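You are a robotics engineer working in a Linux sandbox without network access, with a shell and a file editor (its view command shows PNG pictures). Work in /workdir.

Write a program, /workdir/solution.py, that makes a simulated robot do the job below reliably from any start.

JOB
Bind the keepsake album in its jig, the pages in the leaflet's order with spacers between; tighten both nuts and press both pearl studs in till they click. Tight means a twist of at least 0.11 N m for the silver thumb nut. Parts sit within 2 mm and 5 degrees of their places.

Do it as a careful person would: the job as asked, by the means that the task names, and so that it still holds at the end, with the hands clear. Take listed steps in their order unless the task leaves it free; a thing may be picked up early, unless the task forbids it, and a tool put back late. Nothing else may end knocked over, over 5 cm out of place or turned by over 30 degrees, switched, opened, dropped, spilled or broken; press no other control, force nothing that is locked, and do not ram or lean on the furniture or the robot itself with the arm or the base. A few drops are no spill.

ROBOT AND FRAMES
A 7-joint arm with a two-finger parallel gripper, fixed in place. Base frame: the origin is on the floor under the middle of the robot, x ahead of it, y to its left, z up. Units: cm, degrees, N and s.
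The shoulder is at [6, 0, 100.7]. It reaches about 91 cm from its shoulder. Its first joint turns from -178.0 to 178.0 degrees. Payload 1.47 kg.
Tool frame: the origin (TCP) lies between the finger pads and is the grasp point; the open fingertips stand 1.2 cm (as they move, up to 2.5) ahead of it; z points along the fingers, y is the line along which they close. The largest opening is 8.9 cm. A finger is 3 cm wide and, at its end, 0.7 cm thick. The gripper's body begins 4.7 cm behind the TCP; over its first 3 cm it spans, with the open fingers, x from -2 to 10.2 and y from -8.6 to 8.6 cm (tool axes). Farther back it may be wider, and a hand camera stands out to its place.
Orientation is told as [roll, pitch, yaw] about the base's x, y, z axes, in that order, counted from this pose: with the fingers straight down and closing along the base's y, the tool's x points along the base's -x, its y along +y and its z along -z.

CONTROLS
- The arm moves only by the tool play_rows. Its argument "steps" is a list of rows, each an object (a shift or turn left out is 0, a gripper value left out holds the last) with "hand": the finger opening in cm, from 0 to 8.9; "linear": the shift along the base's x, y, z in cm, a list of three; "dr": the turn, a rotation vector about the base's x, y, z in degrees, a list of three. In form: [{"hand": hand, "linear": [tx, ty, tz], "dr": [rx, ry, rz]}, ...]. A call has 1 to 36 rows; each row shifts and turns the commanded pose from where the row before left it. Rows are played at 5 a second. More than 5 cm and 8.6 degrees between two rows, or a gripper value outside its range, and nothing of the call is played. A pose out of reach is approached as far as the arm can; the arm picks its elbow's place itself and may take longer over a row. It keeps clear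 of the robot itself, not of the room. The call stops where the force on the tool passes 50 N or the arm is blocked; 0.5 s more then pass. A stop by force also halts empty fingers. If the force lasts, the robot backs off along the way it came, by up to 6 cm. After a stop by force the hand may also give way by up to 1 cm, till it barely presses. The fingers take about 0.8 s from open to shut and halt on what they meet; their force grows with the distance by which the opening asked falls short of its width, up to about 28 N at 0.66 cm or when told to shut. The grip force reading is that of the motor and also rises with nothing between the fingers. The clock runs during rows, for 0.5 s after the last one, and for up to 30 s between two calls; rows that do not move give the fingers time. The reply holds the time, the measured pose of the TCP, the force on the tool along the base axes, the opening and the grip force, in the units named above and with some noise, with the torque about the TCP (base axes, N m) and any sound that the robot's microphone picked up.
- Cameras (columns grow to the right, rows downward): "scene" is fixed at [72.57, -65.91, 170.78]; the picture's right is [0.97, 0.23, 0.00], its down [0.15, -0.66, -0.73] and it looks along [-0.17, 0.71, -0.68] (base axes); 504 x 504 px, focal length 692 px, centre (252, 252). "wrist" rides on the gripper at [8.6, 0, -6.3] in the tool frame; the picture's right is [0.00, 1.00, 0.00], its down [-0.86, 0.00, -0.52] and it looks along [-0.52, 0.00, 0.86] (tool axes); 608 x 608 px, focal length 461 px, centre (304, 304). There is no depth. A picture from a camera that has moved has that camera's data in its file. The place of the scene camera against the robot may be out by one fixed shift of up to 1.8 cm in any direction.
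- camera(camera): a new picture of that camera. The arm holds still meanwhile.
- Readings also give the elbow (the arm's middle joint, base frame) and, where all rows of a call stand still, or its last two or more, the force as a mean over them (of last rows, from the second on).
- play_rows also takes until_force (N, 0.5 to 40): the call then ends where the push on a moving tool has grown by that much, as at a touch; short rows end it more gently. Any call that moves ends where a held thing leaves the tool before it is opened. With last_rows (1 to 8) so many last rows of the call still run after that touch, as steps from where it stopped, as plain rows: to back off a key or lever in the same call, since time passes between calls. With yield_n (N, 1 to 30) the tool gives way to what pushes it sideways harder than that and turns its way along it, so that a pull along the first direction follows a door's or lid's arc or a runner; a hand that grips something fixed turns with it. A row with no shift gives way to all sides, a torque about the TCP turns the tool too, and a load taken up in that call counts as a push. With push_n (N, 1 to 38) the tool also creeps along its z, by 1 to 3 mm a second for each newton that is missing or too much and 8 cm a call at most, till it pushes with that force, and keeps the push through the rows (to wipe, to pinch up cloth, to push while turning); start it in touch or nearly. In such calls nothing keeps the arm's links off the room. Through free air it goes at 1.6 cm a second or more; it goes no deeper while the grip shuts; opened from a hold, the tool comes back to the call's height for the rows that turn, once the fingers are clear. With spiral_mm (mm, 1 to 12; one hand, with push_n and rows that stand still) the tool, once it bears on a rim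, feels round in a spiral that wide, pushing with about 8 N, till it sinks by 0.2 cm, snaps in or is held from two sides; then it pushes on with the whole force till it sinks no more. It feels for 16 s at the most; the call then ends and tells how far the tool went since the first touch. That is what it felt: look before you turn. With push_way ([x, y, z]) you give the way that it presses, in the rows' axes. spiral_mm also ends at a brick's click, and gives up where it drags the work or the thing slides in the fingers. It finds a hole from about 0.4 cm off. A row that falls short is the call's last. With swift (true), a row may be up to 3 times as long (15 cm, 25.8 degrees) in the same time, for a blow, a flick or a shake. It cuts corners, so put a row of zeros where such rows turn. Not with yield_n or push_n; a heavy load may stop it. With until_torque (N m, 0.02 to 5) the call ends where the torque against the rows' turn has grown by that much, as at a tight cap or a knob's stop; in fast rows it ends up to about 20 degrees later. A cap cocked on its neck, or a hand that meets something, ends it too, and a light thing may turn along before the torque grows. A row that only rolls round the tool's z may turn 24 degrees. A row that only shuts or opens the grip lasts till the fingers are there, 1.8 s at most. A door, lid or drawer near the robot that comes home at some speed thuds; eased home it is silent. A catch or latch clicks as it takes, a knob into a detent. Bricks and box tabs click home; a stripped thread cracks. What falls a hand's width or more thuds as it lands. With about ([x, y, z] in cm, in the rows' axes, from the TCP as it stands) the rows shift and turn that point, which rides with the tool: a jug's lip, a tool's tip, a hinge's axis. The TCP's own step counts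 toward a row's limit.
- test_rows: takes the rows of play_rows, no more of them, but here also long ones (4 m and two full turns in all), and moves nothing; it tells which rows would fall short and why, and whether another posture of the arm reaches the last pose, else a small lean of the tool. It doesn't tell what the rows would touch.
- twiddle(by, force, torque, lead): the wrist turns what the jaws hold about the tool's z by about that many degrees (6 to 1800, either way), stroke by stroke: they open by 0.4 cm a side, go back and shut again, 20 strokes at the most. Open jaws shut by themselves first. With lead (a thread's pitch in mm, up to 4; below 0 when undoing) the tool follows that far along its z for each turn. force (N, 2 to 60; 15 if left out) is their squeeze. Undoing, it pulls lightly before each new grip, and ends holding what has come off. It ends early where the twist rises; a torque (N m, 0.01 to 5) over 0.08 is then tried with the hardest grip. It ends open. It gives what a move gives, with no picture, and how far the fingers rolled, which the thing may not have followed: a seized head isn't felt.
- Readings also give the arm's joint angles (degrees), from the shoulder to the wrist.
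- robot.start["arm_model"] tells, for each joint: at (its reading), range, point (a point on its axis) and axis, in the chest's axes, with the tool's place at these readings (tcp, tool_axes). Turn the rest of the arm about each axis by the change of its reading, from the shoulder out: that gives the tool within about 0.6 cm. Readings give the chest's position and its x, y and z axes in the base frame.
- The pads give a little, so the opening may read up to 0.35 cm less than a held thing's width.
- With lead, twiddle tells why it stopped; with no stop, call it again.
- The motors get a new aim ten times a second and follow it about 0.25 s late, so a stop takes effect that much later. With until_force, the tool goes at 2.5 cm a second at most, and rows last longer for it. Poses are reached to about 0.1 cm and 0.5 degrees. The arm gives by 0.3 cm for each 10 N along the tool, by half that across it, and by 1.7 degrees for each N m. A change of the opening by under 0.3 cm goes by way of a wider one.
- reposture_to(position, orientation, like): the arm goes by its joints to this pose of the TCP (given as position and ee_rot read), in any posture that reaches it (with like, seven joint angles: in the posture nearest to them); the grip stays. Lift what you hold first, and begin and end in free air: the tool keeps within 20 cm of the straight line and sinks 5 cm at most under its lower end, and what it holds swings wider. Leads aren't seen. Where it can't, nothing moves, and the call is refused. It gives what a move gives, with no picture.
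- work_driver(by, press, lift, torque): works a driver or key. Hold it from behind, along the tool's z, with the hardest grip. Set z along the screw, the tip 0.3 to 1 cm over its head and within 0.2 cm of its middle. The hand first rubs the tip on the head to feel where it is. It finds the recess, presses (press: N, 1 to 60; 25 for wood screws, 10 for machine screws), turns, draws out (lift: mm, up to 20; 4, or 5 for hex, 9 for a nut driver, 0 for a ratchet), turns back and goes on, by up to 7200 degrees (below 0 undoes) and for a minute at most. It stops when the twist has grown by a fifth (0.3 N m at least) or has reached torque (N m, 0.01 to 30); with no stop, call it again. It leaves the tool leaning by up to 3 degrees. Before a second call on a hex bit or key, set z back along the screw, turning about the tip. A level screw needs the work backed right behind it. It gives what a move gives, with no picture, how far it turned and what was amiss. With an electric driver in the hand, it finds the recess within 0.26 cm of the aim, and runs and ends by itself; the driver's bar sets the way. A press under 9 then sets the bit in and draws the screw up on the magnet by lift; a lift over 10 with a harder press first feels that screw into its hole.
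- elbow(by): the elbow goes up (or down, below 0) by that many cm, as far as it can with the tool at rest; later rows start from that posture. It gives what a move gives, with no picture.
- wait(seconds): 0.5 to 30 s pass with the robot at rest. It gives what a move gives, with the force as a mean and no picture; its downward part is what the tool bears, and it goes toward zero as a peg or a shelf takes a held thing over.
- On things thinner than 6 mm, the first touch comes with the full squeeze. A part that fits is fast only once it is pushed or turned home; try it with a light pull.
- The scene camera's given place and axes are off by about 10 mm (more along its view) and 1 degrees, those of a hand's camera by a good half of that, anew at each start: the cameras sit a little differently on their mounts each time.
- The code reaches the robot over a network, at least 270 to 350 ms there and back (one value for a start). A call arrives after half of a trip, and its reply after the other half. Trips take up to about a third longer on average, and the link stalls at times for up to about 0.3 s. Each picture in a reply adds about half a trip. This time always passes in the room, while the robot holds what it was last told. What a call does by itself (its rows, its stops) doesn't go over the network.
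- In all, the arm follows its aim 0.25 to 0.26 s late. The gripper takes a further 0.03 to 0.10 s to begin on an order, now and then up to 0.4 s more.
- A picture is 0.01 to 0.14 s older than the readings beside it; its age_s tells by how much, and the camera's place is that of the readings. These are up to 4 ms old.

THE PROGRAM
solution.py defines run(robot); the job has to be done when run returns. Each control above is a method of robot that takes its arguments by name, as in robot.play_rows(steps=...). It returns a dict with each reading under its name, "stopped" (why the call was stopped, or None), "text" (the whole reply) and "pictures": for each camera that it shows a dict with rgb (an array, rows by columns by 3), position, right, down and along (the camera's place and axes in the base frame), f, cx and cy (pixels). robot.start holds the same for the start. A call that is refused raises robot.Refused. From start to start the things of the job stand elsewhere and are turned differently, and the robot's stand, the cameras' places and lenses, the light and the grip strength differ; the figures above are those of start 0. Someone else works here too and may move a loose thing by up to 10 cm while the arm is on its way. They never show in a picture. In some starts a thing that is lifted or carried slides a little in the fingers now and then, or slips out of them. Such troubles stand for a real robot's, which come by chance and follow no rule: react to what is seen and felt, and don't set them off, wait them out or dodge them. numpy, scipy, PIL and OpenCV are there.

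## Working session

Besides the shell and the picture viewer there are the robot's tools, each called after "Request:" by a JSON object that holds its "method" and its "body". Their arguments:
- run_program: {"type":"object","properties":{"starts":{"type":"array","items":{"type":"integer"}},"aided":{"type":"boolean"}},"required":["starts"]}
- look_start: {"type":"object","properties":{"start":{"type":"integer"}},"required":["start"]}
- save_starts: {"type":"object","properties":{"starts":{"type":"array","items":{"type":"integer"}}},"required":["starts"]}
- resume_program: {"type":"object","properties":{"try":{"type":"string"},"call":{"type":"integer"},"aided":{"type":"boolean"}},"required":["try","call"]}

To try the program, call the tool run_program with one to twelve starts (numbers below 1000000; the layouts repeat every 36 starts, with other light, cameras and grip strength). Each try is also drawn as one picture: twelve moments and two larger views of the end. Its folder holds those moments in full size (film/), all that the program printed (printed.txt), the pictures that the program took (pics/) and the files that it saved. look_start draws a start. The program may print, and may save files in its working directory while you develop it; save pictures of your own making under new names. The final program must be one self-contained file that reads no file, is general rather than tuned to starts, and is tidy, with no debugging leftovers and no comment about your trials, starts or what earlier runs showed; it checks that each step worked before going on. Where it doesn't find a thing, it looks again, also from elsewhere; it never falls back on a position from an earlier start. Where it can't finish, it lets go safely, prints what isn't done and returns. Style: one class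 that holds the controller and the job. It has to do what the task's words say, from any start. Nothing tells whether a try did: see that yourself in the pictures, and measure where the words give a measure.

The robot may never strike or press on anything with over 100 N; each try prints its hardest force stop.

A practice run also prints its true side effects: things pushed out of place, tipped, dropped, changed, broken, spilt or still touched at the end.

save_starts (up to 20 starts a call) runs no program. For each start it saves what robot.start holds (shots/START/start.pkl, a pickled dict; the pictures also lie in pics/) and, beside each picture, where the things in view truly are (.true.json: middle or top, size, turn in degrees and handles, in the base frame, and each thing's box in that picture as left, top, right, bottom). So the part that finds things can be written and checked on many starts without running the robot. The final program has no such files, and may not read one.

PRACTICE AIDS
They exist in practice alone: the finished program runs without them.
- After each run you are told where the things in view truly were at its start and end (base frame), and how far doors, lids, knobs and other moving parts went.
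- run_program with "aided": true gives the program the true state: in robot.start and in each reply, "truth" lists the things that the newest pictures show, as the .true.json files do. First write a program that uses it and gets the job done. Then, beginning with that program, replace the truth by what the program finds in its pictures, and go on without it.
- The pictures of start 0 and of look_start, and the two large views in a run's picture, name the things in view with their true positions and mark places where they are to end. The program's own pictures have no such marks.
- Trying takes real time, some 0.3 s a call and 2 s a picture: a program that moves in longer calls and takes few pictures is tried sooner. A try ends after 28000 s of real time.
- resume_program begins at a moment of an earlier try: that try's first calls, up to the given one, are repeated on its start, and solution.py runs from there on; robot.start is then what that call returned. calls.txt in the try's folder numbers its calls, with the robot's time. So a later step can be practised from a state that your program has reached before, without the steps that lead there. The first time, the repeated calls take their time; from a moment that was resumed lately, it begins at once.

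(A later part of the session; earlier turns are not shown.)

Request:
{"method": "resume_program", "body": {"try": "012_start34", "call": 258, "aided": true}}

```text
start 34: the program crashed; ended at 1095 s after 217 calls; force stops 0; side effects: none; picture: runs/022_start34/film.png
truly, at the start (base frame, cm): spacer strip middle [27.2, 30.5, 75.8], turned -45.0 degrees; pink page middle [74.6, -1.3, 75.9], turned -33.0 degrees; spacer strip middle [30.0, 33.3, 75.8], turned -45.0 degrees; yellow page middle [67.9, 16.7, 75.9], turned -45.0 degrees; spacer strip middle [32.9, 36.1, 75.8], turned -45.0 degrees; green page middle [65.8, -4.5, 75.9], turned -45.0 degrees; spacer strip middle [35.7, 39.0, 75.8], turned -45.0 degrees; blue page middle [58.9, 15.2, 75.8], turned 141.0 degrees; spacer strip middle [38.5, 41.8, 75.8], turned -45.0 degrees; purple page middle [56.2, 5.2, 75.9], turned -45.0 degrees; spacer strip middle [41.4, 44.6, 75.8], turned -45.0 degrees; front cover middle [79.3, 8.9, 75.8], turned -45.0 degrees; silver thumb nut middle [52.6, 33.9, 74.5], turned -107.0 degrees; pearl stud middle [42.2, 55.7, 74.8], turned 35.0 degrees; page rest middle [66.8, 6.1, 74.8], turned -45.0 degrees; back cover middle [48.8, 28.7, 77.2], turned -45.0 degrees
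truly, at the end (base frame, cm): pink page middle [48.7, 28.7, 75.7], turned -45.0 degrees; yellow page middle [48.7, 28.7, 76.3], turned -45.0 degrees; green page middle [48.7, 28.7, 76.9], turned -45.0 degrees; blue page middle [48.7, 28.7, 77.6], turned -45.0 degrees; purple page middle [48.7, 28.7, 78.2], turned -45.0 degrees; front cover middle [48.7, 28.7, 78.7], turned -45.0 degrees; silver thumb nut middle [45.1, 30.7, 79.8], turned -146.0 degrees; silver thumb nut middle [52.6, 33.9, 74.5], turned -107.0 degrees; pearl stud middle [42.2, 55.7, 74.8], turned 35.0 degrees; back cover middle [48.7, 28.7, 77.2], turned -45.0 degrees; spacer rest middle [32.1, 39.7, 74.8], turned -45.0 degrees; album leaflet middle [65.0, 40.7, 87.3], turned -45.0 degrees; page rest middle [66.8, 6.1, 74.8], turned -45.0 degrees
.0, 0.9], [-6.9, 0.1, 0.9], [-4.0, -0.8, 0.9]]
888 v140 examine: False thumb nut [-4.  -0.9  0.9] yaw 45.0 tilt [0. 0.]
911 v143 lose: thumb nut was [-4.  -0.8  0.9] now [[-1.0, 6.5, 0.9], [6.8, -0.0, 0.9], [-6.9, 0.1, 0.9], [-4.0, -0.9, 0.9]]
911 v143 examine: False thumb nut [-4.  -0.8  0.9] yaw 45.0 tilt [0. 0.]
934 v146 lose: thumb nut was [-4.  -0.9  0.9] now [[-1.0, 6.5, 0.9], [6.8, -0.0, 0.9], [-6.9, 0.1, 0.9], [-4.0, -0.9, 0.9]]
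934 v146 examine: False thumb nut [-4.  -0.9  0.9] yaw 45.0 tilt [0. 0.]
957 v149 lose: thumb nut was [-4.  -0.9  0.9] now [[-1.0, 6.5, 0.9], [6.8, -0.0, 0.9], [-6.9, 0.1, 0.9], [-4.0, -0.9, 0.9]]
957 v149 examine: False thumb nut [-4.  -0.9  0.9] yaw 45.0 tilt [0. 0.]
980 v152 lose: thumb nut was [-4.  -0.9  0.9] now [[-1.0, 6.5, 0.9], [6.8, -0.0, 0.9], [-6.9, 0.1, 0.9], [-3.9, -0.8, 0.9]]
980 v152 examine: False thumb nut [-4.  -0.9  0.9] yaw 45.0 tilt [0. 0.]
1004 v155 lose: thumb nut was [-3.9 -0.8  0.9] now [[-1.0, 6.5, 0.9], [6.8, -0.0, 0.9], [-6.9, 0.1, 0.9], [-4.0, -0.8, 0.9]]
1004 v155 examine: False thumb nut [-3.9 -0.8  0.9] yaw 45.0 tilt [0. 0.]
1026 v158 lose: thumb nut was [-4.  -0.8  0.9] now [[-1.0, 6.5, 0.9], [6.8, -0.0, 0.9], [-6.9, 0.1, 0.9], [-4.0, -0.9, 0.9]]
1026 v158 examine: False thumb nut [-4.  -0.8  0.9] yaw 45.0 tilt [0. 0.]
1049 v161 lose: thumb nut was [-4.  -0.9  0.9] now [[-1.0, 6.5, 0.9], [6.8, -0.0, 0.9], [-6.9, 0.1, 0.9], [-4.0, -0.8, 0.9]]
1049 v161 examine: False thumb nut [-4.  -0.9  0.9] yaw 45.0 tilt [0. 0.]
1072 v164 lose: thumb nut was [-4.  -0.8  0.9] now [[-1.0, 6.5, 0.9], [6.8, -0.0, 0.9], [-6.9, 0.1, 0.9], [-4.0, -0.9, 0.9]]
1072 v164 examine: False thumb nut [-4.  -0.8  0.9] yaw 45.0 tilt [0. 0.]
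1095 v167 lose: thumb nut was [-4.  -0.9  0.9] now [[-1.0, 6.5, 0.9], [6.8, -0.0, 0.9], [-6.9, 0.1, 0.9], [-4.1, -0.9, 0.9]]
1095 v167 examine: False thumb nut [-4.  -0.9  0.9] yaw 45.0 tilt [0. 0.]
Traceback (most recent call last):
  File "solution.py", line 12, in run
    tool=c.bring(NUT,hole,bearing(J[:3,0])); part=c.held
  File "/workdir/main.py", line 1197, in bring
    part = self.fetch(kind, self.in_line)
  File "/workdir/main.py", line 1108, in fetch
    raise Unfinished(f"a {kind.name} could not be picked up")
main.Unfinished: a thumb nut could not be picked up
```

```bash
cd /workdir; ls; cat build.sh; wc -l src/*.py dev.py solution.py; cat src/00_head.py src/01_const.py src/10_arm.py
```

```text
JJ.pkl
__pycache__
base.py
build.sh
cal.py
col.py
dev.py
fing.py
j1.py
last.sh
main.py
mont.py
pics
runs
shots
solution.py
src
start0
t1.py
t10.py
t2.py
t3.py
t4.py
t5.py
t6.py
t7.py
t8.py
t9.py
tab.py
tab2.py
truth.py
v
#!/bin/bash
cd /workdir; cat src/*.py > main.py
  101 src/00_head.py
   83 src/01_const.py
   95 src/10_arm.py
   92 src/15_room.py
   72 src/20_cam.py
   97 src/30_cal.py
  158 src/35_plates.py
  128 src/38_rounds.py
  100 src/40_stock.py
  182 src/45_pick.py
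   95 src/60_job.py
   63 dev.py
   20 solution.py
 1286 total
"""Binds the keepsake album: spacers and pages onto the posts, the cover, two nuts, two studs.

Lengths are in cm and angles in degrees. Poses are 4 x 4 matrices in the base frame. The frame of
a flat part lies in the middle of its upper face, with x along it and y toward its post holes.
The frame of a nut or a stud lies in the middle of its cylinder, with z up through its top.
"""
from itertools import product
from types import SimpleNamespace as Record

import cv2
import numpy as np
from scipy.ndimage import gaussian_filter1d
from scipy.optimize import least_squares, linear_sum_assignment
from scipy.spatial.transform import Rotation

X, Y, Z = np.eye(3)
CUBE = np.array(list(product((-1.0, 1.0), repeat=3)))


def pose(axes=np.eye(3), place=(0, 0, 0)):
    matrix = np.eye(4)
    matrix[:3, :3], matrix[:3, 3] = axes, place
    return matrix


def shift(x=0, y=0, z=0):
    return pose(place=(x, y, z))


def turn(vector):
    """The rotation matrix of a rotation vector."""
    return cv2.Rodrigues(np.radians(np.asarray(vector, float)))[0]


def turn_between(axes, goal):
    return Rotation.from_matrix(goal[:3, :3] @ axes[:3, :3].T).as_rotvec(degrees=True)


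def nudge(frame, step):
    """The frame after a turn (step[:3]) and a shift (step[3:]) in its own axes."""
    return frame @ pose(turn(step[:3]), step[3:6])


def carry(frame, points):
    return np.asarray(points, float) @ frame[:3, :3].T + frame[:3, 3]


def local(frame, points):
    return (np.asarray(points, float) - frame[:3, 3]) @ frame[:3, :3]


def moved(frame, vector):
    return pose(frame[:3, :3], frame[:3, 3] + vector)


def length(vector):
    return np.linalg.norm(vector, axis=-1)


def unit(vector):
    return vector / np.maximum(length(vector), 1e-9)[..., None]


def bearing(vector):
    return np.degrees(np.arctan2(vector[..., 1], vector[..., 0]))


def angle(one, other):
    return np.degrees(np.arccos(np.clip(np.sum(unit(one) * unit(other), -1), -1, 1)))


def swing(start, goal):
    """The shortest rotation vector that takes one direction to another."""
    return unit(np.cross(start, goal)) * angle(start, goal)


def lattice(*axes):
    return np.array(list(product(*axes)), float)


def box(frame, *spans):
    """A box, as a pose whose axes are its half edges. A single number spans both ways."""
    spans = np.array([span if np.ndim(span) else (-span, span) for span in spans], float)
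    return frame @ pose(np.diag(np.ptp(spans, axis=1) / 2), spans.mean(1))


def corners(solid):
    return carry(solid, CUBE)


def gap(ones, others):
    """The least gap between two lists of boxes, by their separating axes; below 0 they overlap."""
    one, other = (np.swapaxes(np.array(boxes)[:, :3], 1, 2) for boxes in (ones, others))
    one, other = np.broadcast_arrays(one[:, None], other[None])
    edges = np.concatenate([one[..., :3, :], other[..., :3, :]], -2)
    crossed = np.cross(one[..., :3, None, :], other[..., None, :3, :]).reshape(*one.shape[:2], 9, 3)
    axes = unit(np.concatenate([edges, crossed + (0, 0, 1e-7)], -2))
    apart = abs(axes @ (one - other)[..., 3, :, None])[..., 0]
    return (apart - abs(axes @ np.swapaxes(edges, -1, -2)).sum(-1)).max(-1).min()


# The robot.
DOWN = np.diag([-1.0, 1.0, -1.0])
SHOULDER = np.array([6.0, 0.0, 100.7])
UPPER_ARM, FOREARM, WRIST_OFFSET, HAND_LENGTH = 29.77, 35.12, 7.6, 24.7
FOREARM_SKEW = 12.75
CAMERA_MOUNT = pose(np.array([[0, 1, 0], [-0.856, 0, -0.517], [-0.517, 0, 0.856]]).T,
                    (8.64, 0, -6.35))
WIDE_OPEN, FINGER_HALF_WIDTH = 8.9, 1.48
USUAL_TABLE_HEIGHT = 75.0
HOME_POSTURE = (33, -5, 0, 105, 0, 75, -100)
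HOME_PLACE, HOME_YAW = (40, 22, 106), -45

# The kit. Colours are log R/G and log B/G.
PAGE_LENGTH, PAGE_WIDTH, ORNAMENT = 11.0, 5.2, 0.4
POST_X, POST_Y, POST_TOP, BACK_COVER_TOP = 3.6, 1.9, 5.7, 1.0
STUD_X, STUD_Y = 3.9, -0.9
BUTTON_X, BUTTON_Y, BUTTON_RADIUS, BUTTON_EYE = 3.5, -0.7, 1.05, 0.26
TABLE_COLOUR, BROWN, WHITE = (0.05, -0.15), (0.32, -0.3), (0.03, -0.05)
PAGE_COLOURS = {"pink": (0.32, 0.03), "yellow": (0.14, -0.87), "green": (-0.35, -0.47),
                "blue": (-0.36, 0.26), "purple": (0.28, 0.37)}
FACE_GRID = lattice(np.linspace(-0.45, 0.45, 15), np.linspace(-0.4, 0.4, 9), (0,))


def plate(name, colour, size, holes=(), relief=0.0, rails=()):
    """A flat kind of thing; its holes come in mirrored pairs, each as x, y and radius.

    Its outline has points on the upper edges, the way out of the plate at each, and the number of
    the side that each lies on; the holes are side 4.
    """
    half, rows = np.array(size) / 2, []
    holes = [(side * x, y, radius) for x, y, radius in holes for side in (-1, 1)]
    for side, (along, out) in enumerate(((X, Y), (X, -Y), (Y, X), (Y, -X))):
        rows += [(*(share * along * (half - 0.35) + out * half), *out, side)
                 for share in np.linspace(-1, 1, 24 if side < 2 else 12)]
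    for (x, y, radius), yaw in product(holes, range(0, 360, 30)):
        rows.append((*((x, y, 0) + radius * turn(Z * yaw)[0]), *-turn(Z * yaw)[0], 4))
    rows = np.array(rows)
    return Record(name=name, flat=True, colour=np.array(colour), size=2 * half, width=size[1],
                  spans=(half[0], half[1], (-size[2], relief)), rails=rails, holes=holes,
                  outline=rows[:, :3], outward=rows[:, 3:6], sides=rows[:, 6].astype(int))


def turned(name, profile, rims, brass=(0, 0)):
    """A round kind of thing, by its profile and its sharp rims, each as radius and height.

    Its skin has points on the surface with their normals; it is brass between two heights.
    """
    profile, rows = np.array(profile, float), []
    for low, high in zip(profile, profile[1:]):
        count = int(length(high - low) / 0.1) + 1
        rows += [(*(low + (high - low) * (k + 0.5) / count), *unit(high - low)[::-1] * (1, -1)) for k in range(count)]
    rows, radius = np.array(rows), profile[:, 0].max()
    spokes = np.array([turn(Z * yaw)[0] for yaw in range(0, 360, 8)])
    return Record(name=name, flat=False, width=2 * radius, profile=profile, meridian=rows, brass=brass,
                  spans=(radius, radius, (profile[0, 1], profile[-1, 1])),
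                  rims=np.concatenate([r * spokes + z * Z for r, z in rims]),
                  skin=np.concatenate([r * spokes[::4] + z * Z for r, z, _, _ in rows[::2]]))


PAGES = [plate(name + " page", colour, (PAGE_LENGTH, PAGE_WIDTH, 0.2), [(POST_X, POST_Y, 0.29)], ORNAMENT)
         for name, colour in PAGE_COLOURS.items()]
COVER = plate("front cover", (0.9, 0.04), (PAGE_LENGTH, PAGE_WIDTH, 0.4),
              [(POST_X, POST_Y, 0.29), (STUD_X, STUD_Y, 0.22)])
SPACER = plate("spacer", WHITE, (PAGE_LENGTH, 1.4, 0.4), [(POST_X, 0, 0.29)])
NUT = turned("thumb nut", [(0, -0.65), (0.38, -0.65), (0.38, -0.45), (0.87, -0.45), (0.87, 0.45), (0, 0.45)],
             [(0.87, 0.45), (0.87, -0.45), (0.27, 0.45), (0.38, -0.65)])
STUD = turned("pearl stud", [(0, -0.75), (0.18, -0.75), (0.18, -0.35), (0.75, -0.35), (0.75, 0.35), (0.67, 0.35),
                             (0.6, 0.52), (0.45, 0.65), (0.25, 0.72), (0, 0.75)],
              [(0.72, 0.35), (0.72, -0.35), (0.17, -0.72)], brass=(-1, 0.36))
PAGE_REST = plate("page rest", BROWN, (25.0, 23.6, 0.8), rails=(-11.2, -2.35, 2.35, 11.2))
SPACER_REST = plate("spacer rest", BROWN, (17.8, 23.6, 0.8), rails=(0.8, 5.2))
LEAFLET = plate("leaflet", WHITE, (42.0, 29.7, 0.0))
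LEAFLET_SLOPE, LEAFLET_FOOT = 59.5, 1.0

# Where to look for parts, as x and y from the jig and the camera's distance.
SURVEY = ((-22, -4, 38), (-26, 14, 34), (0, -3, 34), (28, -3, 40), (42, 6, 40))
MAP_HALF, MAP_SCALE = (60, 40), 2


class Unfinished(Exception):
    """A step of the job cannot be done."""




class AlbumBinder:
    """The controller of the arm and its hand camera, and the job that they do."""

    def __init__(self, robot):
        self.robot = robot
        self.reading = self.tool = self.aim = None
        self.note(robot.start)
        self.mount = CAMERA_MOUNT
        self.tint = np.zeros(3, np.float32)
        self.jig = self.album = None
        self.table = USUAL_TABLE_HEIGHT
        self.fixtures = {}
        self.tabletop = 0
        self.parts = []
        self.held = None

    # ---------------------------------------------------------------- the arm

    def note(self, reply, aim=None):
        """Keeps a reply's readings, and the commanded pose as long as the arm follows it."""
        self.reading = reply
        axes = Rotation.from_euler("xyz", reply["ee_rot"], degrees=True).as_matrix()
        self.tool = pose(axes @ DOWN, reply["position"])
        follows = (aim is not None and not reply["stopped"]
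                   and length(aim[:3, 3] - self.tool[:3, 3]) < 0.5
                   and length(turn_between(aim, self.tool)) < 1.2)
        self.aim = aim if follows else self.tool
        return reply

    def play(self, path, hand=None, step=4.0, rest=1, **options):
        """Goes through the poses in straight lines and returns why it stopped, if it did."""
        rows, last = [], self.aim
        for goal in path:
            way, rotation = goal[:3, 3] - last[:3, 3], turn_between(last, goal)
            count = int(max(1, np.ceil(length(way) / step), np.ceil(length(rotation) / 8.4)))
            rows += [({"linear": list(way / count), "dr": list(rotation / count)},
                      pose(turn(rotation * k / count) @ last[:3, :3], last[:3, 3] + way * k / count))
                     for k in range(1, count + 1)]
            last = goal
        rows += [({}, last) for _ in range(rest)]
        if hand is not None:
            rows[0][0]["hand"] = float(hand)
        for first in range(0, len(rows), 36):
            steps, aims = zip(*rows[first:first + 36])
            if self.note(self.robot.play_rows(steps=list(steps), **options), aims[-1])["stopped"]:
                break
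        return self.reading["stopped"]

    def set_hand(self, opening):
        self.play([], hand=opening, rest=3)

    def go_home(self):
        """Takes up a sound posture high over the table."""
        self.note(self.robot.reposture_to(position=list(HOME_PLACE), orientation=[0, 0, HOME_YAW],
                                          like=list(HOME_POSTURE)))

    def mind_elbow(self):
        """Raises the elbow where it has sagged aside, since that winds the shoulder toward its stop."""
        if abs(self.reading["joint angles"][2]) > 30:
            self.note(self.robot.elbow(by=20))

    def corrected(self, goal):
        """The pose to command so that the arm's present lag puts the tool at the goal."""
        return pose(turn(turn_between(self.tool, self.aim)) @ goal[:3, :3],
                    goal[:3, 3] + self.aim[:3, 3] - self.tool[:3, 3])

    @staticmethod
    def posture(tool):
        """The arm with its elbow up at this pose: spare reach, wrist point, joints 5 to 7."""
        along = tool[:3, 2]
        heel = tool[:3, 3] - HAND_LENGTH * along
        forearm = unit(heel - SHOULDER)
        for _ in range(4):
            back = -unit(forearm - (forearm @ along) * along)
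            wrist = heel + WRIST_OFFSET * back
            span = length(wrist - SHOULDER)
            cosine = (span ** 2 + FOREARM ** 2 - UPPER_ARM ** 2) / (2 * span * FOREARM)
            dip = np.degrees(np.arccos(min(cosine, 1))) + FOREARM_SKEW
            line = unit(wrist - SHOULDER)
            forearm = turn(unit(np.cross(Z, line)) * dip) @ line
        roll = bearing(tool[:3, :3].T @ -back)
        twist = angle(np.cross(along, forearm), np.cross(forearm, Z))
        return Record(spare=UPPER_ARM + FOREARM - span, wrist=wrist, forearm=forearm,
                      twist=twist, bend=angle(forearm, along), roll=-roll)

    def reaches(self, tool, spare=0.6):
        arm = self.posture(tool)
        return arm.spare > spare and arm.twist < 100 and 14 < arm.bend < 150 and abs(arm.roll) < 160

    @staticmethod
    def tool_axes(yaw, lean=0, roll=0):
        """Fingers down, turned by yaw; a lean swings the fingertips toward the camera's side."""
        return turn(Z * yaw) @ DOWN @ turn(Y * lean) @ turn(X * roll)
```

```bash
cd /workdir; cat src/15_room.py src/20_cam.py
```

```text
    # ---------------------------------------------------------------- keeping clear of things

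    @staticmethod
    def fingertip(opening):
        """How far the fingertips stand ahead of the TCP."""
        return np.sqrt(5.5 ** 2 - (opening / 2 - 0.85) ** 2) - 2.98

    def finger_boxes(self, tool, opening, spare=0.0):
        tip, inner = self.fingertip(opening) + spare, opening / 2 - spare
        return [box(tool, FINGER_HALF_WIDTH + spare, (side * inner, side * (inner + thick + 2 * spare)), span)
                for thick, span in ((0.7, (tip - 1.7, tip)), (1.5, (tip - 4, tip - 1.7)), (3, (-4.7, tip - 4)))
                for side in (-1, 1)]

    def hand_boxes(self, tool, opening):
        """The fingers, knuckles, body, its side box, the camera, the wrist and the forearm."""
        arm = self.posture(tool)
        forearm = pose(turn(swing(Z, arm.forearm)), arm.wrist)
        return self.finger_boxes(tool, opening) + [
            box(tool, 2, max(5.3, opening / 2 + 4.2), (-9, -4.7)), box(tool, 3.8, 5.3, (-15, -7.7)),
            box(tool, (-6, -3.5), 2, (-14, -9)), box(tool, (2, 11.5), 2, (-11, -4.7)),
            box(tool, 4.5, (-5.7, 4.5), (-30, -15)), box(forearm, 4.5, 4.5, (-25, 4.5))]

    def obstacles(self, skip=None):
        solids = [solid for group in self.fixtures.values() for solid in group]
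        return solids + [box(part.frame, *part.kind.spans) for part in self.parts
                         if part is not skip and part is not self.held]

    def clearance(self, tool, opening, obstacles):
        """The least gap between the obstacles and the hand with what it holds."""
        load = [box(tool @ self.held.grip, *self.held.kind.spans)] if self.held else []
        return gap(self.hand_boxes(tool, opening) + load, obstacles)

    @staticmethod
    def sweep(start, goal):
        """Close poses from one to another; the camera swings round by the side away from the robot."""
        def numbers(tool):
            tilt, azimuth = swing(-Z, tool[:3, 2]), bearing(tool[:3, 3] - SHOULDER)
            return np.r_[tool[:3, 3], tilt, azimuth - (azimuth - bearing(turn(-tilt) @ -tool[:3, 0])) % 360]

        first, last = numbers(start), numbers(goal)
        change = last - first
        count = int(max(length(change[:3]) / 3, (length(change[3:6]) + abs(change[6])) / 8)) + 1
        return [pose(turn(step[3:6]) @ turn(Z * step[6]) @ DOWN, step[:3])
                for step in np.linspace(first, last, count + 1)[1:]]

    def route(self, goal, opening):
        """A clear way to the pose: straight, or else raised and drawn in toward the robot."""
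        def withdrawn(tool, height, inward):
            toward = unit((SHOULDER - tool[:3, 3]) * (1, 1, 0))
            return moved(tool, inward * toward + max(0, self.table + height - tool[2, 3]) * Z)

        obstacles = self.obstacles()
        margin = min(1.5, *(self.clearance(end, opening, obstacles) - 0.1 for end in (self.aim, goal)))
        ways = [[withdrawn(self.aim, height, first), withdrawn(goal, height, last)]
                for height, first, last in product((0, 8, 12, 17, 25), (0, 3, 9, 18), (0, 3, 9, 18))]
        paths = []
        for way in ways:
            stops = [self.aim, *way, goal]
            paths.append([tool for leg in zip(stops, stops[1:]) for tool in self.sweep(*leg)])
        for path in sorted(paths, key=len):
            middle = path[len(path) // 2::-1] + path[len(path) // 2 + 1:]
            if all(self.clearance(tool, opening, obstacles) > margin and self.posture(tool).spare > 0.1
                   for tool in middle):
                return path
        return None

    def follow(self, path, opening=None):
        """Goes along the poses, and tells whether it got to the last one."""
        if path is None or self.play(path, hand=opening, rest=2):
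            return False
        self.mind_elbow()
        return length(path[-1][:3, 3] - self.tool[:3, 3]) < 1 and length(turn_between(path[-1], self.tool)) < 3

    def travel(self, goal, opening=None):
        """Goes to the pose by a clear way, by way of home if a joint's stop holds the arm up."""
        widest, load = max(opening or 0, self.reading["opening"]), self.held
        path = self.route(goal, widest)
        if self.follow(path, opening):
            return True
        if path is None or (load and not self.holding()):
            return False
        self.withdraw()
        return (not load or self.holding()) and self.follow(self.route(goal, widest), opening)

    def withdraw(self):
        """Rises, draws in toward the robot and goes home."""
        inward = (SHOULDER - self.tool[:3, 3]) * (1, 1, 0)
        raised = moved(self.tool, unit(inward) * np.clip(length(inward) - 45, 0, 30)
                       + max(0, self.table + 22 - self.tool[2, 3]) * Z)
        self.follow(self.route(raised, self.reading["opening"]) or [moved(self.tool, 4 * Z), raised])
        self.go_home()

    # ---------------------------------------------------------------- pictures

    def view_of(self, picture, camera=None):
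        """A picture with its camera's pose and its colours as log R/G, log B/G and log G."""
        if camera is None:
            axes = np.array([picture[key] for key in ("right", "down", "along")]).T
            camera = pose(axes, picture["position"])
        rgb = np.asarray(picture["rgb"], np.float32)
        red, green, blue = cv2.split(np.log(cv2.GaussianBlur(rgb, (0, 0), 0.7) + 4))
        return Record(rgb=rgb, colour=np.dstack([red - green, blue - green, green]) - self.tint,
                      camera=camera, focal=picture["f"], tool=self.tool,
                      centre=np.array([picture["cx"], picture["cy"]]) - 0.5,
                      clear=np.ones(rgb.shape[:2], np.float32))

    def snap(self):
        return self.hand_view(self.robot.camera(camera="wrist")["pictures"]["wrist"])

    def hand_view(self, picture):
        view = self.view_of(picture, self.tool @ self.mount)
        for solid in self.finger_boxes(self.tool, self.reading["opening"], 0.08):
            self.blank(view, view.clear, solid)
        return view

    def blank(self, view, image, solid):
        """Clears the part of an image that a box covers."""
        pixels = np.clip(self.project(view, corners(solid)), -1e5, 1e5)
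        cv2.fillConvexPoly(image, cv2.convexHull(pixels.round().astype(np.int32)), 0)

    @staticmethod
    def project(view, points):
        seen = local(view.camera, points)
        return view.focal * seen[..., :2] / np.maximum(seen[..., 2:], 0.1) + view.centre

    @staticmethod
    def flatten(view, image, frame, half, scale):
        """The image as it lies on the frame's xy plane; columns run along x and rows along y."""
        lens = np.array([[view.focal, 0, view.centre[0]], [0, view.focal, view.centre[1]], [0, 0, 1]])
        grid = np.array([[1 / scale, 0, -half[0]], [0, 1 / scale, -half[1]], [0, 0, 1]])
        warp = lens @ (np.linalg.inv(view.camera) @ frame)[:3, [0, 1, 3]] @ grid
        size = (round(2 * half[0] * scale) + 1, round(2 * half[1] * scale) + 1)
        return cv2.warpPerspective(image, warp, size, flags=cv2.INTER_LINEAR | cv2.WARP_INVERSE_MAP)

    def looking(self, target, distance, axes, pixel=(0, -40)):
        """The tool pose with these axes that shows the target that far from the picture's middle."""
        ray = axes @ self.mount[:3, :3] @ unit(np.array([*pixel, 460.0]))
        return pose(axes, target - distance * ray - axes @ self.mount[:3, 3])

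    def match(self, view, image, frame, half, shape, reach, yaws, scale=3):
        """Correlates a shape with an image on a plane; returns the peaks as (score, pose).

        shape(x, y) gives the expected value and the weight of each point within reach of it.
        """
        flat = self.flatten(view, image, frame, half, scale)
        size = int(reach * scale)
        y, x = np.mgrid[-size:size + 1, -size:size + 1] / scale
        best, best_yaw = np.zeros_like(flat), np.zeros_like(flat)
        for yaw in yaws:
            cos, sin = np.cos(np.radians(yaw)), np.sin(np.radians(yaw))
            value, weight = (a.astype(np.float32) for a in shape(cos * x + sin * y, cos * y - sin * x))
            value, weight = cv2.GaussianBlur(value, (0, 0), 0.7), weight / weight.sum()
            value -= (value * weight).sum()
            mean, square, joint = (cv2.filter2D(a, -1, b, borderType=cv2.BORDER_CONSTANT) for a, b in
                                   ((flat, weight), (flat * flat, weight), (flat, value * weight)))
            score = joint / np.sqrt((square - mean ** 2 + 0.02) * (value ** 2 * weight).sum())
            best_yaw[score > best] = yaw
            best = np.maximum(best, score)
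        peaks = np.argwhere((best == cv2.dilate(best, np.ones((2 * scale + 1,) * 2))) & (best > 0.3))
        found = [(best[row, column], nudge(frame, (0, 0, best_yaw[row, column],
                                                   column / scale - half[0], row / scale - half[1], 0)))
                 for row, column in peaks]
        return sorted(found, key=lambda peak: -peak[0])
```

```bash
cd /workdir; cat src/30_cal.py src/35_plates.py
```

```text
    # ---------------------------------------------------------------- the jig and the camera

    def spot_jig(self, view):
        """The rough pose of the red back cover with its three buttons, or None."""
        def back_cover(x, y):
            button = np.hypot(np.minimum(abs(x), abs(abs(x) - BUTTON_X)), y - BUTTON_Y) < BUTTON_RADIUS
            card = (abs(x) < PAGE_LENGTH / 2) & (abs(y) < PAGE_WIDTH / 2)
            return card & ~button, (abs(x) < 6.3) & (abs(y) < 3.4)

        redness = view.colour[..., 0] + 1.2 * np.minimum(view.colour[..., 1] + 0.1, 0)
        found = self.match(view, np.clip((redness - 0.3) / 0.4, 0, 1), shift(40, 0, self.table + 0.5),
                           (55, 85), back_cover, 7.5, range(0, 360, 8))
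        return found[0][1] if found and found[0][0] > 0.63 else None

    def button_eyes(self, view, buttons):
        """The buttons' thread holes near this pose: their places in that frame and their pixels."""
        scale, half = 25, (6, 3)
        flat = cv2.GaussianBlur(self.flatten(view, view.rgb[..., :2].mean(2), buttons, half, scale), (0, 0), 1)
        disc = cv2.getStructuringElement(cv2.MORPH_ELLIPSE, (9, 9))
        dark = cv2.morphologyEx(flat, cv2.MORPH_BLACKHAT, disc)
        corners = lattice((-1, 1), (-1, 1)) * BUTTON_EYE
        fours = np.min([np.roll(dark, (corner * scale).round().astype(int), (0, 1))
                        for corner in corners], 0)
        grid = np.dstack(np.mgrid[:dark.shape[0], :dark.shape[1]][::-1]) / scale - half
        places, pixels = [], []
        for middle in lattice((-BUTTON_X, 0, BUTTON_X), (BUTTON_Y,)):
            near = fours * (length(grid - middle) < 1.7)
            for corner in corners if near.max() > 10 else ():
                eye = grid.reshape(-1, 2)[near.argmax()] + corner
                for _ in range(3):
                    patch = length(grid - eye) < 0.2
                    eye = np.average(grid[patch], 0, np.maximum(dark[patch] - 0.3 * dark[patch].max(), 1e-6))
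                places.append((*(middle + corner), 0))
                pixels.append(self.project(view, carry(buttons, (*eye, 0))))
        return np.reshape(places, (-1, 3)), np.reshape(pixels, (-1, 2))

    def adjust(self, views, buttons):
        """Fits the camera's mount and the buttons' pose to the views; returns the pose and misses."""
        eyes = [self.button_eyes(view, buttons) for view in views]
        mount = self.mount

        def misses(step):
            self.mount = nudge(mount, step[:6])
            for view in views:
                view.camera = view.tool @ self.mount
            frame = nudge(buttons, (0, 0, *step[6:]))
            return np.concatenate([(self.project(view, carry(frame, places)) - pixels).ravel()
                                   for view, (places, pixels) in zip(views, eyes)] + [0.3 * step[:6]])

        step = least_squares(misses, np.zeros(10), loss="cauchy", f_scale=1.0).x
        return nudge(buttons, (0, 0, *step[6:])), abs(misses(step)[:-6])

    def calibrate(self, buttons):
        """Looks at the buttons from many sides to find the camera's true mount and the jig."""
        yaw, views = bearing(buttons[:3, 0]), []
        for side, lean, roll, pixel in ((0, 0, 0, (0, -50)), (0, 28, 0, (-100, 60)),
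                                        (0, -15, -10, (-100, -160)), (-55, 15, 0, (130, -120)),
                                        (-90, 25, 0, (0, -120)), (-125, 10, 0, (-130, -120)),
                                        (-180, 0, 0, (0, -50)), (-180, 25, -10, (0, 50))):
            tool = self.looking(buttons[:3, 3], 20.5, self.tool_axes(yaw + side, lean, roll), pixel)
            if self.reaches(tool) and self.follow([tool]):
                views.append(self.snap())
        for _ in range(3):
            buttons, misses = self.adjust(views, buttons)
        if (misses < 1).sum() < 90:
            self.mount = CAMERA_MOUNT
            return False
        self.jig = self.album = buttons @ shift(z=-BACK_COVER_TOP - ORNAMENT)
        self.table = self.jig[2, 3]
        ring = carry(self.jig, lattice(np.linspace(-7, 7, 30), (-8, -7, -6, 6, 7), (0,)))
        seen = np.concatenate([self.sample(view, view.colour, ring)[self.shown(view, ring)] for view in views])
        self.tint[:2] = np.median(seen[seen[:, 2] <= np.median(seen[:, 2]), :2], 0) - TABLE_COLOUR
        self.fixtures = {"table": [box(self.jig, 100, 100, (-5, 0))],
                         "jig": [box(self.jig, 7.6, 4.1, (0, 0.6)), box(self.jig, 6.3, 3.4, (0, 1.5))]}
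        self.note_album(self.jig)
        return True

    def note_album(self, frame):
        """Keeps the album's place; it has some play in the jig."""
        self.album = pose(turn(Z * bearing(frame[:3, 0])), (*frame[:2, 3], self.table))
        self.fixtures["posts"] = [box(self.album @ shift(x, POST_Y), 0.22, 0.22, (0, POST_TOP))
                                  for x in (-POST_X, POST_X)]

    def find_jig(self):
        """Finds the jig with the scene camera or from above, then exactly with the hand camera."""
        seen = self.spot_jig(self.view_of(self.robot.start["pictures"]["scene"]))
        self.go_home()
        sweep = [SHOULDER * (1, 1, 0) + 58 * turn(Z * side) @ X + self.table * Z for side in (30, 0, 60, -30)]
        for spot in ([] if seen is None else [seen[:3, 3]]) + sweep:
            tool = self.looking(spot, 35, self.tool_axes(bearing(spot - SHOULDER) - 80, 25))
            if self.follow([tool], WIDE_OPEN):
                seen = self.spot_jig(self.snap())
                if seen is not None and self.calibrate(seen):
                    return
                self.go_home()
        raise Unfinished("the jig was not found")

    # ---------------------------------------------------------------- finding flat things

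    @staticmethod
    def likeness(colours, colour, spread=0.2):
        return np.exp(-np.sum(((colours[..., :len(colour)] - colour) / spread) ** 2, -1)).astype(np.float32)

    def sample(self, view, image, points):
        pixels = self.project(view, points).astype(np.float32)
        values = cv2.remap(image, pixels.reshape(-1, pixels.shape[-2], 2), None, cv2.INTER_LINEAR)
        return values.reshape(pixels.shape[:-1] + image.shape[2:])

    def shown(self, view, points):
        """Which of the points lie in the picture, clear of the fingers."""
        return self.sample(view, view.clear, points) > 0.99

    def face_colour(self, view, kind, frame):
        """The colour that the plate's face has in this picture."""
        points = carry(frame, FACE_GRID * kind.size)
        colours = self.sample(view, view.colour, points)
        weights = self.likeness(colours, kind.colour) * self.shown(view, points)
        return np.median(colours[weights >= 0.5 * weights.max()], 0)

    def plate_edges(self, view, kind, frame, reach):
        """Searches across the outline for the plate's edges, each seen as a plane through the camera.

        Where a side face shows, the edge may be anywhere on it: that is its slack, in pixels.
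        """
        eye, white = view.camera[:3, 3], tuple(kind.colour) == WHITE
        rays = local(frame, eye) - kind.outline
        facing = np.maximum(np.sum(unit(rays) * kind.outward, 1), 0) * ((kind.sides < 4) | (not white))
        points = kind.outline - np.outer(facing > 0, Z * kind.size[2] * (0.5 if white else 1))
        slack = facing * kind.size[2] * view.focal / length(rays) * (0.5 if white else 0.15)
        stride = length(frame[:3, 3] - eye) / view.focal / 2
        span, count = max(4, round(0.25 / stride)), round(reach / stride)
        offsets = np.arange(-count - span, count + span + 1) * stride
        lines = carry(frame, points[:, None] + kind.outward[:, None] * offsets[:, None])
        colours = self.sample(view, view.colour, lines)
        like = self.likeness(colours, self.face_colour(view, kind, frame)[:2], 0.11 if white else 0.22)
        weights = (like + 1e-6) * np.exp(3 * colours[..., 2]) * (offsets < 0)
        light = np.average(colours[..., 2], 1, weights)[:, None]
        like *= np.exp(-((colours[..., 2] - light) / (0.25 if white else 1.2)) ** 2)
        total, offsets = np.cumsum(like, 1), offsets[span:-span]
        drop = (2 * total[:, span:-span] - total[:, :-2 * span] - total[:, 2 * span:]) / span
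        slope = length(gaussian_filter1d(self.sample(view, view.rgb, lines), 1.5, 1, order=1))[:, span:-span]
        best = (np.maximum(drop, 0) ** 2 * slope * np.exp(-0.7 * (offsets / reach) ** 2)).argmax(1)
        near = slope ** 4 * (abs(np.arange(len(offsets)) - best[:, None]) <= 3) + 1e-9
        seen = carry(frame, points + kind.outward * (near @ offsets / near.sum(1))[:, None])
        planes = unit(np.cross(seen - eye, np.cross(Z, kind.outward) @ frame[:3, :3].T))
        found = drop[np.arange(len(points)), best] > 0.25
        usable = self.shown(view, lines[:, span:-span:2]).all(1) & ((facing == 0) | (kind.sides < 4))
        return [column[usable] for column in (points, planes, 0 * points + eye, kind.sides, slack, found)]

    def fit(self, views, kind, frame, reaches=(1.0, 0.6, 0.3, 0.15), stiffness=(0.1, 0.1, 0, 0, 0, 0)):
        """Fits a plate's pose to its edges, held to the guess by a stiffness for each turn and shift.

        Returns the pose and its support: the share of the outline that fits, or 0 if a side is amiss.
        """
        start, spread, pull = frame, 0.0, np.r_[np.maximum(stiffness, 0.01), 1.0 if kind.flat else 30.0]
        edges = self.plate_edges if kind.flat else self.round_edges
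        for reach in reaches:
            points, planes, eyes, sides, slack, found = map(np.concatenate, zip(
                *(edges(view, kind, frame, reach) for view in views)))
            for _ in range(5):
                rays = carry(frame, points) - eyes
                normals = planes * (views[0].focal / length(rays))[:, None]
                misses = np.sum(rays * normals, 1) + spread
                normals = normals @ frame[:3, :3]
                slopes = np.c_[np.radians(np.cross(points, normals)), normals, np.ones(len(points))]
                weights = found / (1 + (misses ** 2 + 9 * slack ** 2) / (0.4 + 3 * reach) ** 2)
                drift = np.r_[turn_between(start, frame) @ start[:3, :3], local(start, frame[:3, 3]), spread]
                step = -np.linalg.solve((slopes.T * weights) @ slopes + np.diag(pull ** 2),
                                        (slopes.T * weights) @ misses + pull ** 2 * drift)
                frame, spread = nudge(frame, step), spread + step[6]
        fitting = found & (abs(misses) < 1.3 + slack)
        shares = [fitting[sides == side].mean() for side in range(5) if (sides == side).sum() > 3]
        whole = len(shares) >= 4 and sorted(shares)[bool(not kind.flat or kind.rails)] > 0.25 and abs(spread) < 1.5
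        self.dbg = (np.round(shares, 2), round(spread, 2))
        return frame, fitting.mean() if whole else 0.0

    def confirm_plate(self, views, kind, guess):
        """The pose of a plate that lies near a guess, turned so that its holes fit, or None."""
        def contrast(frame):
            return self.hole_contrast(views[-1], kind, frame)

        if length(self.face_colour(views[-1], kind, guess)[:2] - kind.colour) > 0.22:
            return None
        best, support = None, 0.55
        for tilt in ((0, 0), (20, 0), (-20, 0), (0, 12), (0, -12))[:5 if kind.width == PAGE_WIDTH else 1]:
            frame = self.fit(views, kind, nudge(guess, (*tilt, 0, 0, 0, 0)), (1.0, 0.6, 0.3))[0]
            if kind.width == PAGE_WIDTH:
                frame = min(frame, nudge(frame, (0, 0, 180, 0, 0, 0)), key=contrast)
            frame, share = self.fit(views, kind, frame, (0.3, 0.15))
            if share > support and -0.6 < frame[2, 3] - self.table < 8 and (kind.rails or contrast(frame) < 0.6):
                best, support = frame, share
            if support > 0.85:
                break
        return best

    def spot_plates(self, view, kind, around, radius):
        """The poses of the plates of a kind that a picture shows within a radius of a point."""
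        def card(x, y):
            outside = np.maximum(abs(x) - kind.size[0] / 2, abs(y) - kind.size[1] / 2)
            return outside < 0, abs(outside) < 0.9

        image = self.likeness(view.colour, kind.colour, 0.22) * view.clear
        if kind.rails:
            image = 1 - self.likeness(view.colour, TABLE_COLOUR, 0.3)
        elif kind is SPACER:
            image = np.clip(view.colour[..., 2] + 3 * np.minimum(view.colour[..., 1], 0), 3, 6) * view.clear
        for name in ("leaflet", "jig") if kind is COVER else ("leaflet",):
            self.blank(view, image, self.fixtures[name][0])
        plane = moved(self.jig, np.r_[(around - self.jig[:3, 3])[:2], 0.8 if kind.rails else 1.5])
        yaws = range(-30, 31, 4) if kind.rails else range(0, 180, 7)
        peaks = self.match(view, image, plane, (radius, radius), card, length(kind.size) / 2 + 1, yaws)
        found = []
        for _, frame in peaks[:14 if kind is SPACER else 3]:
            if all(length(frame[:3, 3] - other[:3, 3]) > kind.width * 0.7 for other in found):
                frame = self.confirm_plate([view], kind, frame)
                if frame is not None and all(length(frame[:3, 3] - other[:3, 3]) > 1 for other in found):
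                    found.append(frame)
        return found

    def hole_contrast(self, view, kind, frame):
        """How much like the plate's face its post holes look, from 0 to 1."""
        points = carry(frame, [(x + dx, y + dy, 0) for x, y, _ in kind.holes[:2]
                               for dx, dy in lattice((-0.12, 0, 0.12), (-0.12, 0, 0.12))])
        like = self.likeness(self.sample(view, view.colour, points), self.face_colour(view, kind, frame), 0.3)
        shown = self.shown(view, points)
        return like[shown].mean() if shown.any() else 0.55

    # ---------------------------------------------------------------- the leaflet

    def spot_leaflet(self, view):
        """The pose of the white sheet that leans behind the jig, or None."""
        sheet = pose(turn(X * LEAFLET_SLOPE), Z * LEAFLET_FOOT) @ shift(y=LEAFLET.width / 2)
        frames = [self.jig @ pose(turn(Z * yaw), (x, y, 0)) @ sheet
                  for x, y, yaw in lattice(range(-8, 13), range(4, 20), range(-15, 16, 3))]
        blue = view.colour[..., 1] + view.colour[..., 2]
        inside, outside = (np.array([carry(frame, LEAFLET.outline + side * LEAFLET.outward) for frame in frames])
                           for side in (-0.6, 0.6))
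        steps = np.clip(self.sample(view, blue, inside) - self.sample(view, blue, outside), -0.15, 0.15)
        best = frames[(steps * self.shown(view, inside) * self.shown(view, outside)).sum(1).argmax()]
        frame, share = self.fit([view], LEAFLET, best, (1.0, 0.6, 0.4))
        return frame if share > 0.5 else None

    def page_order(self, view, sheet):
        """The pages in the order of the leaflet's panels 2 to 6, by the colour of each new page."""
        colours = np.array([kind.colour for kind in PAGES]) - WHITE
        votes = []
        for panel in range(1, 6):
            middle = np.array([-15.0 + 10.0 * (panel % 4), 7.9 - 8.3 * (panel // 4), 0])
            patch = middle + lattice(np.linspace(-2.6, 2.6, 40), np.linspace(-1.3, 1.3, 20), (0,))
            seen = self.sample(view, view.colour, carry(sheet, patch))[:, :2] - self.face_colour(view, LEAFLET, sheet)[:2]
            seen = seen[length(seen) > 0.2]
            votes.append((angle(seen[:, None], colours) < 22).sum(0))
        panels, pages = linear_sum_assignment(votes, maximize=True)
        return [PAGES[page] for page in pages] if np.array(votes)[panels, pages].min() > 40 else None
```

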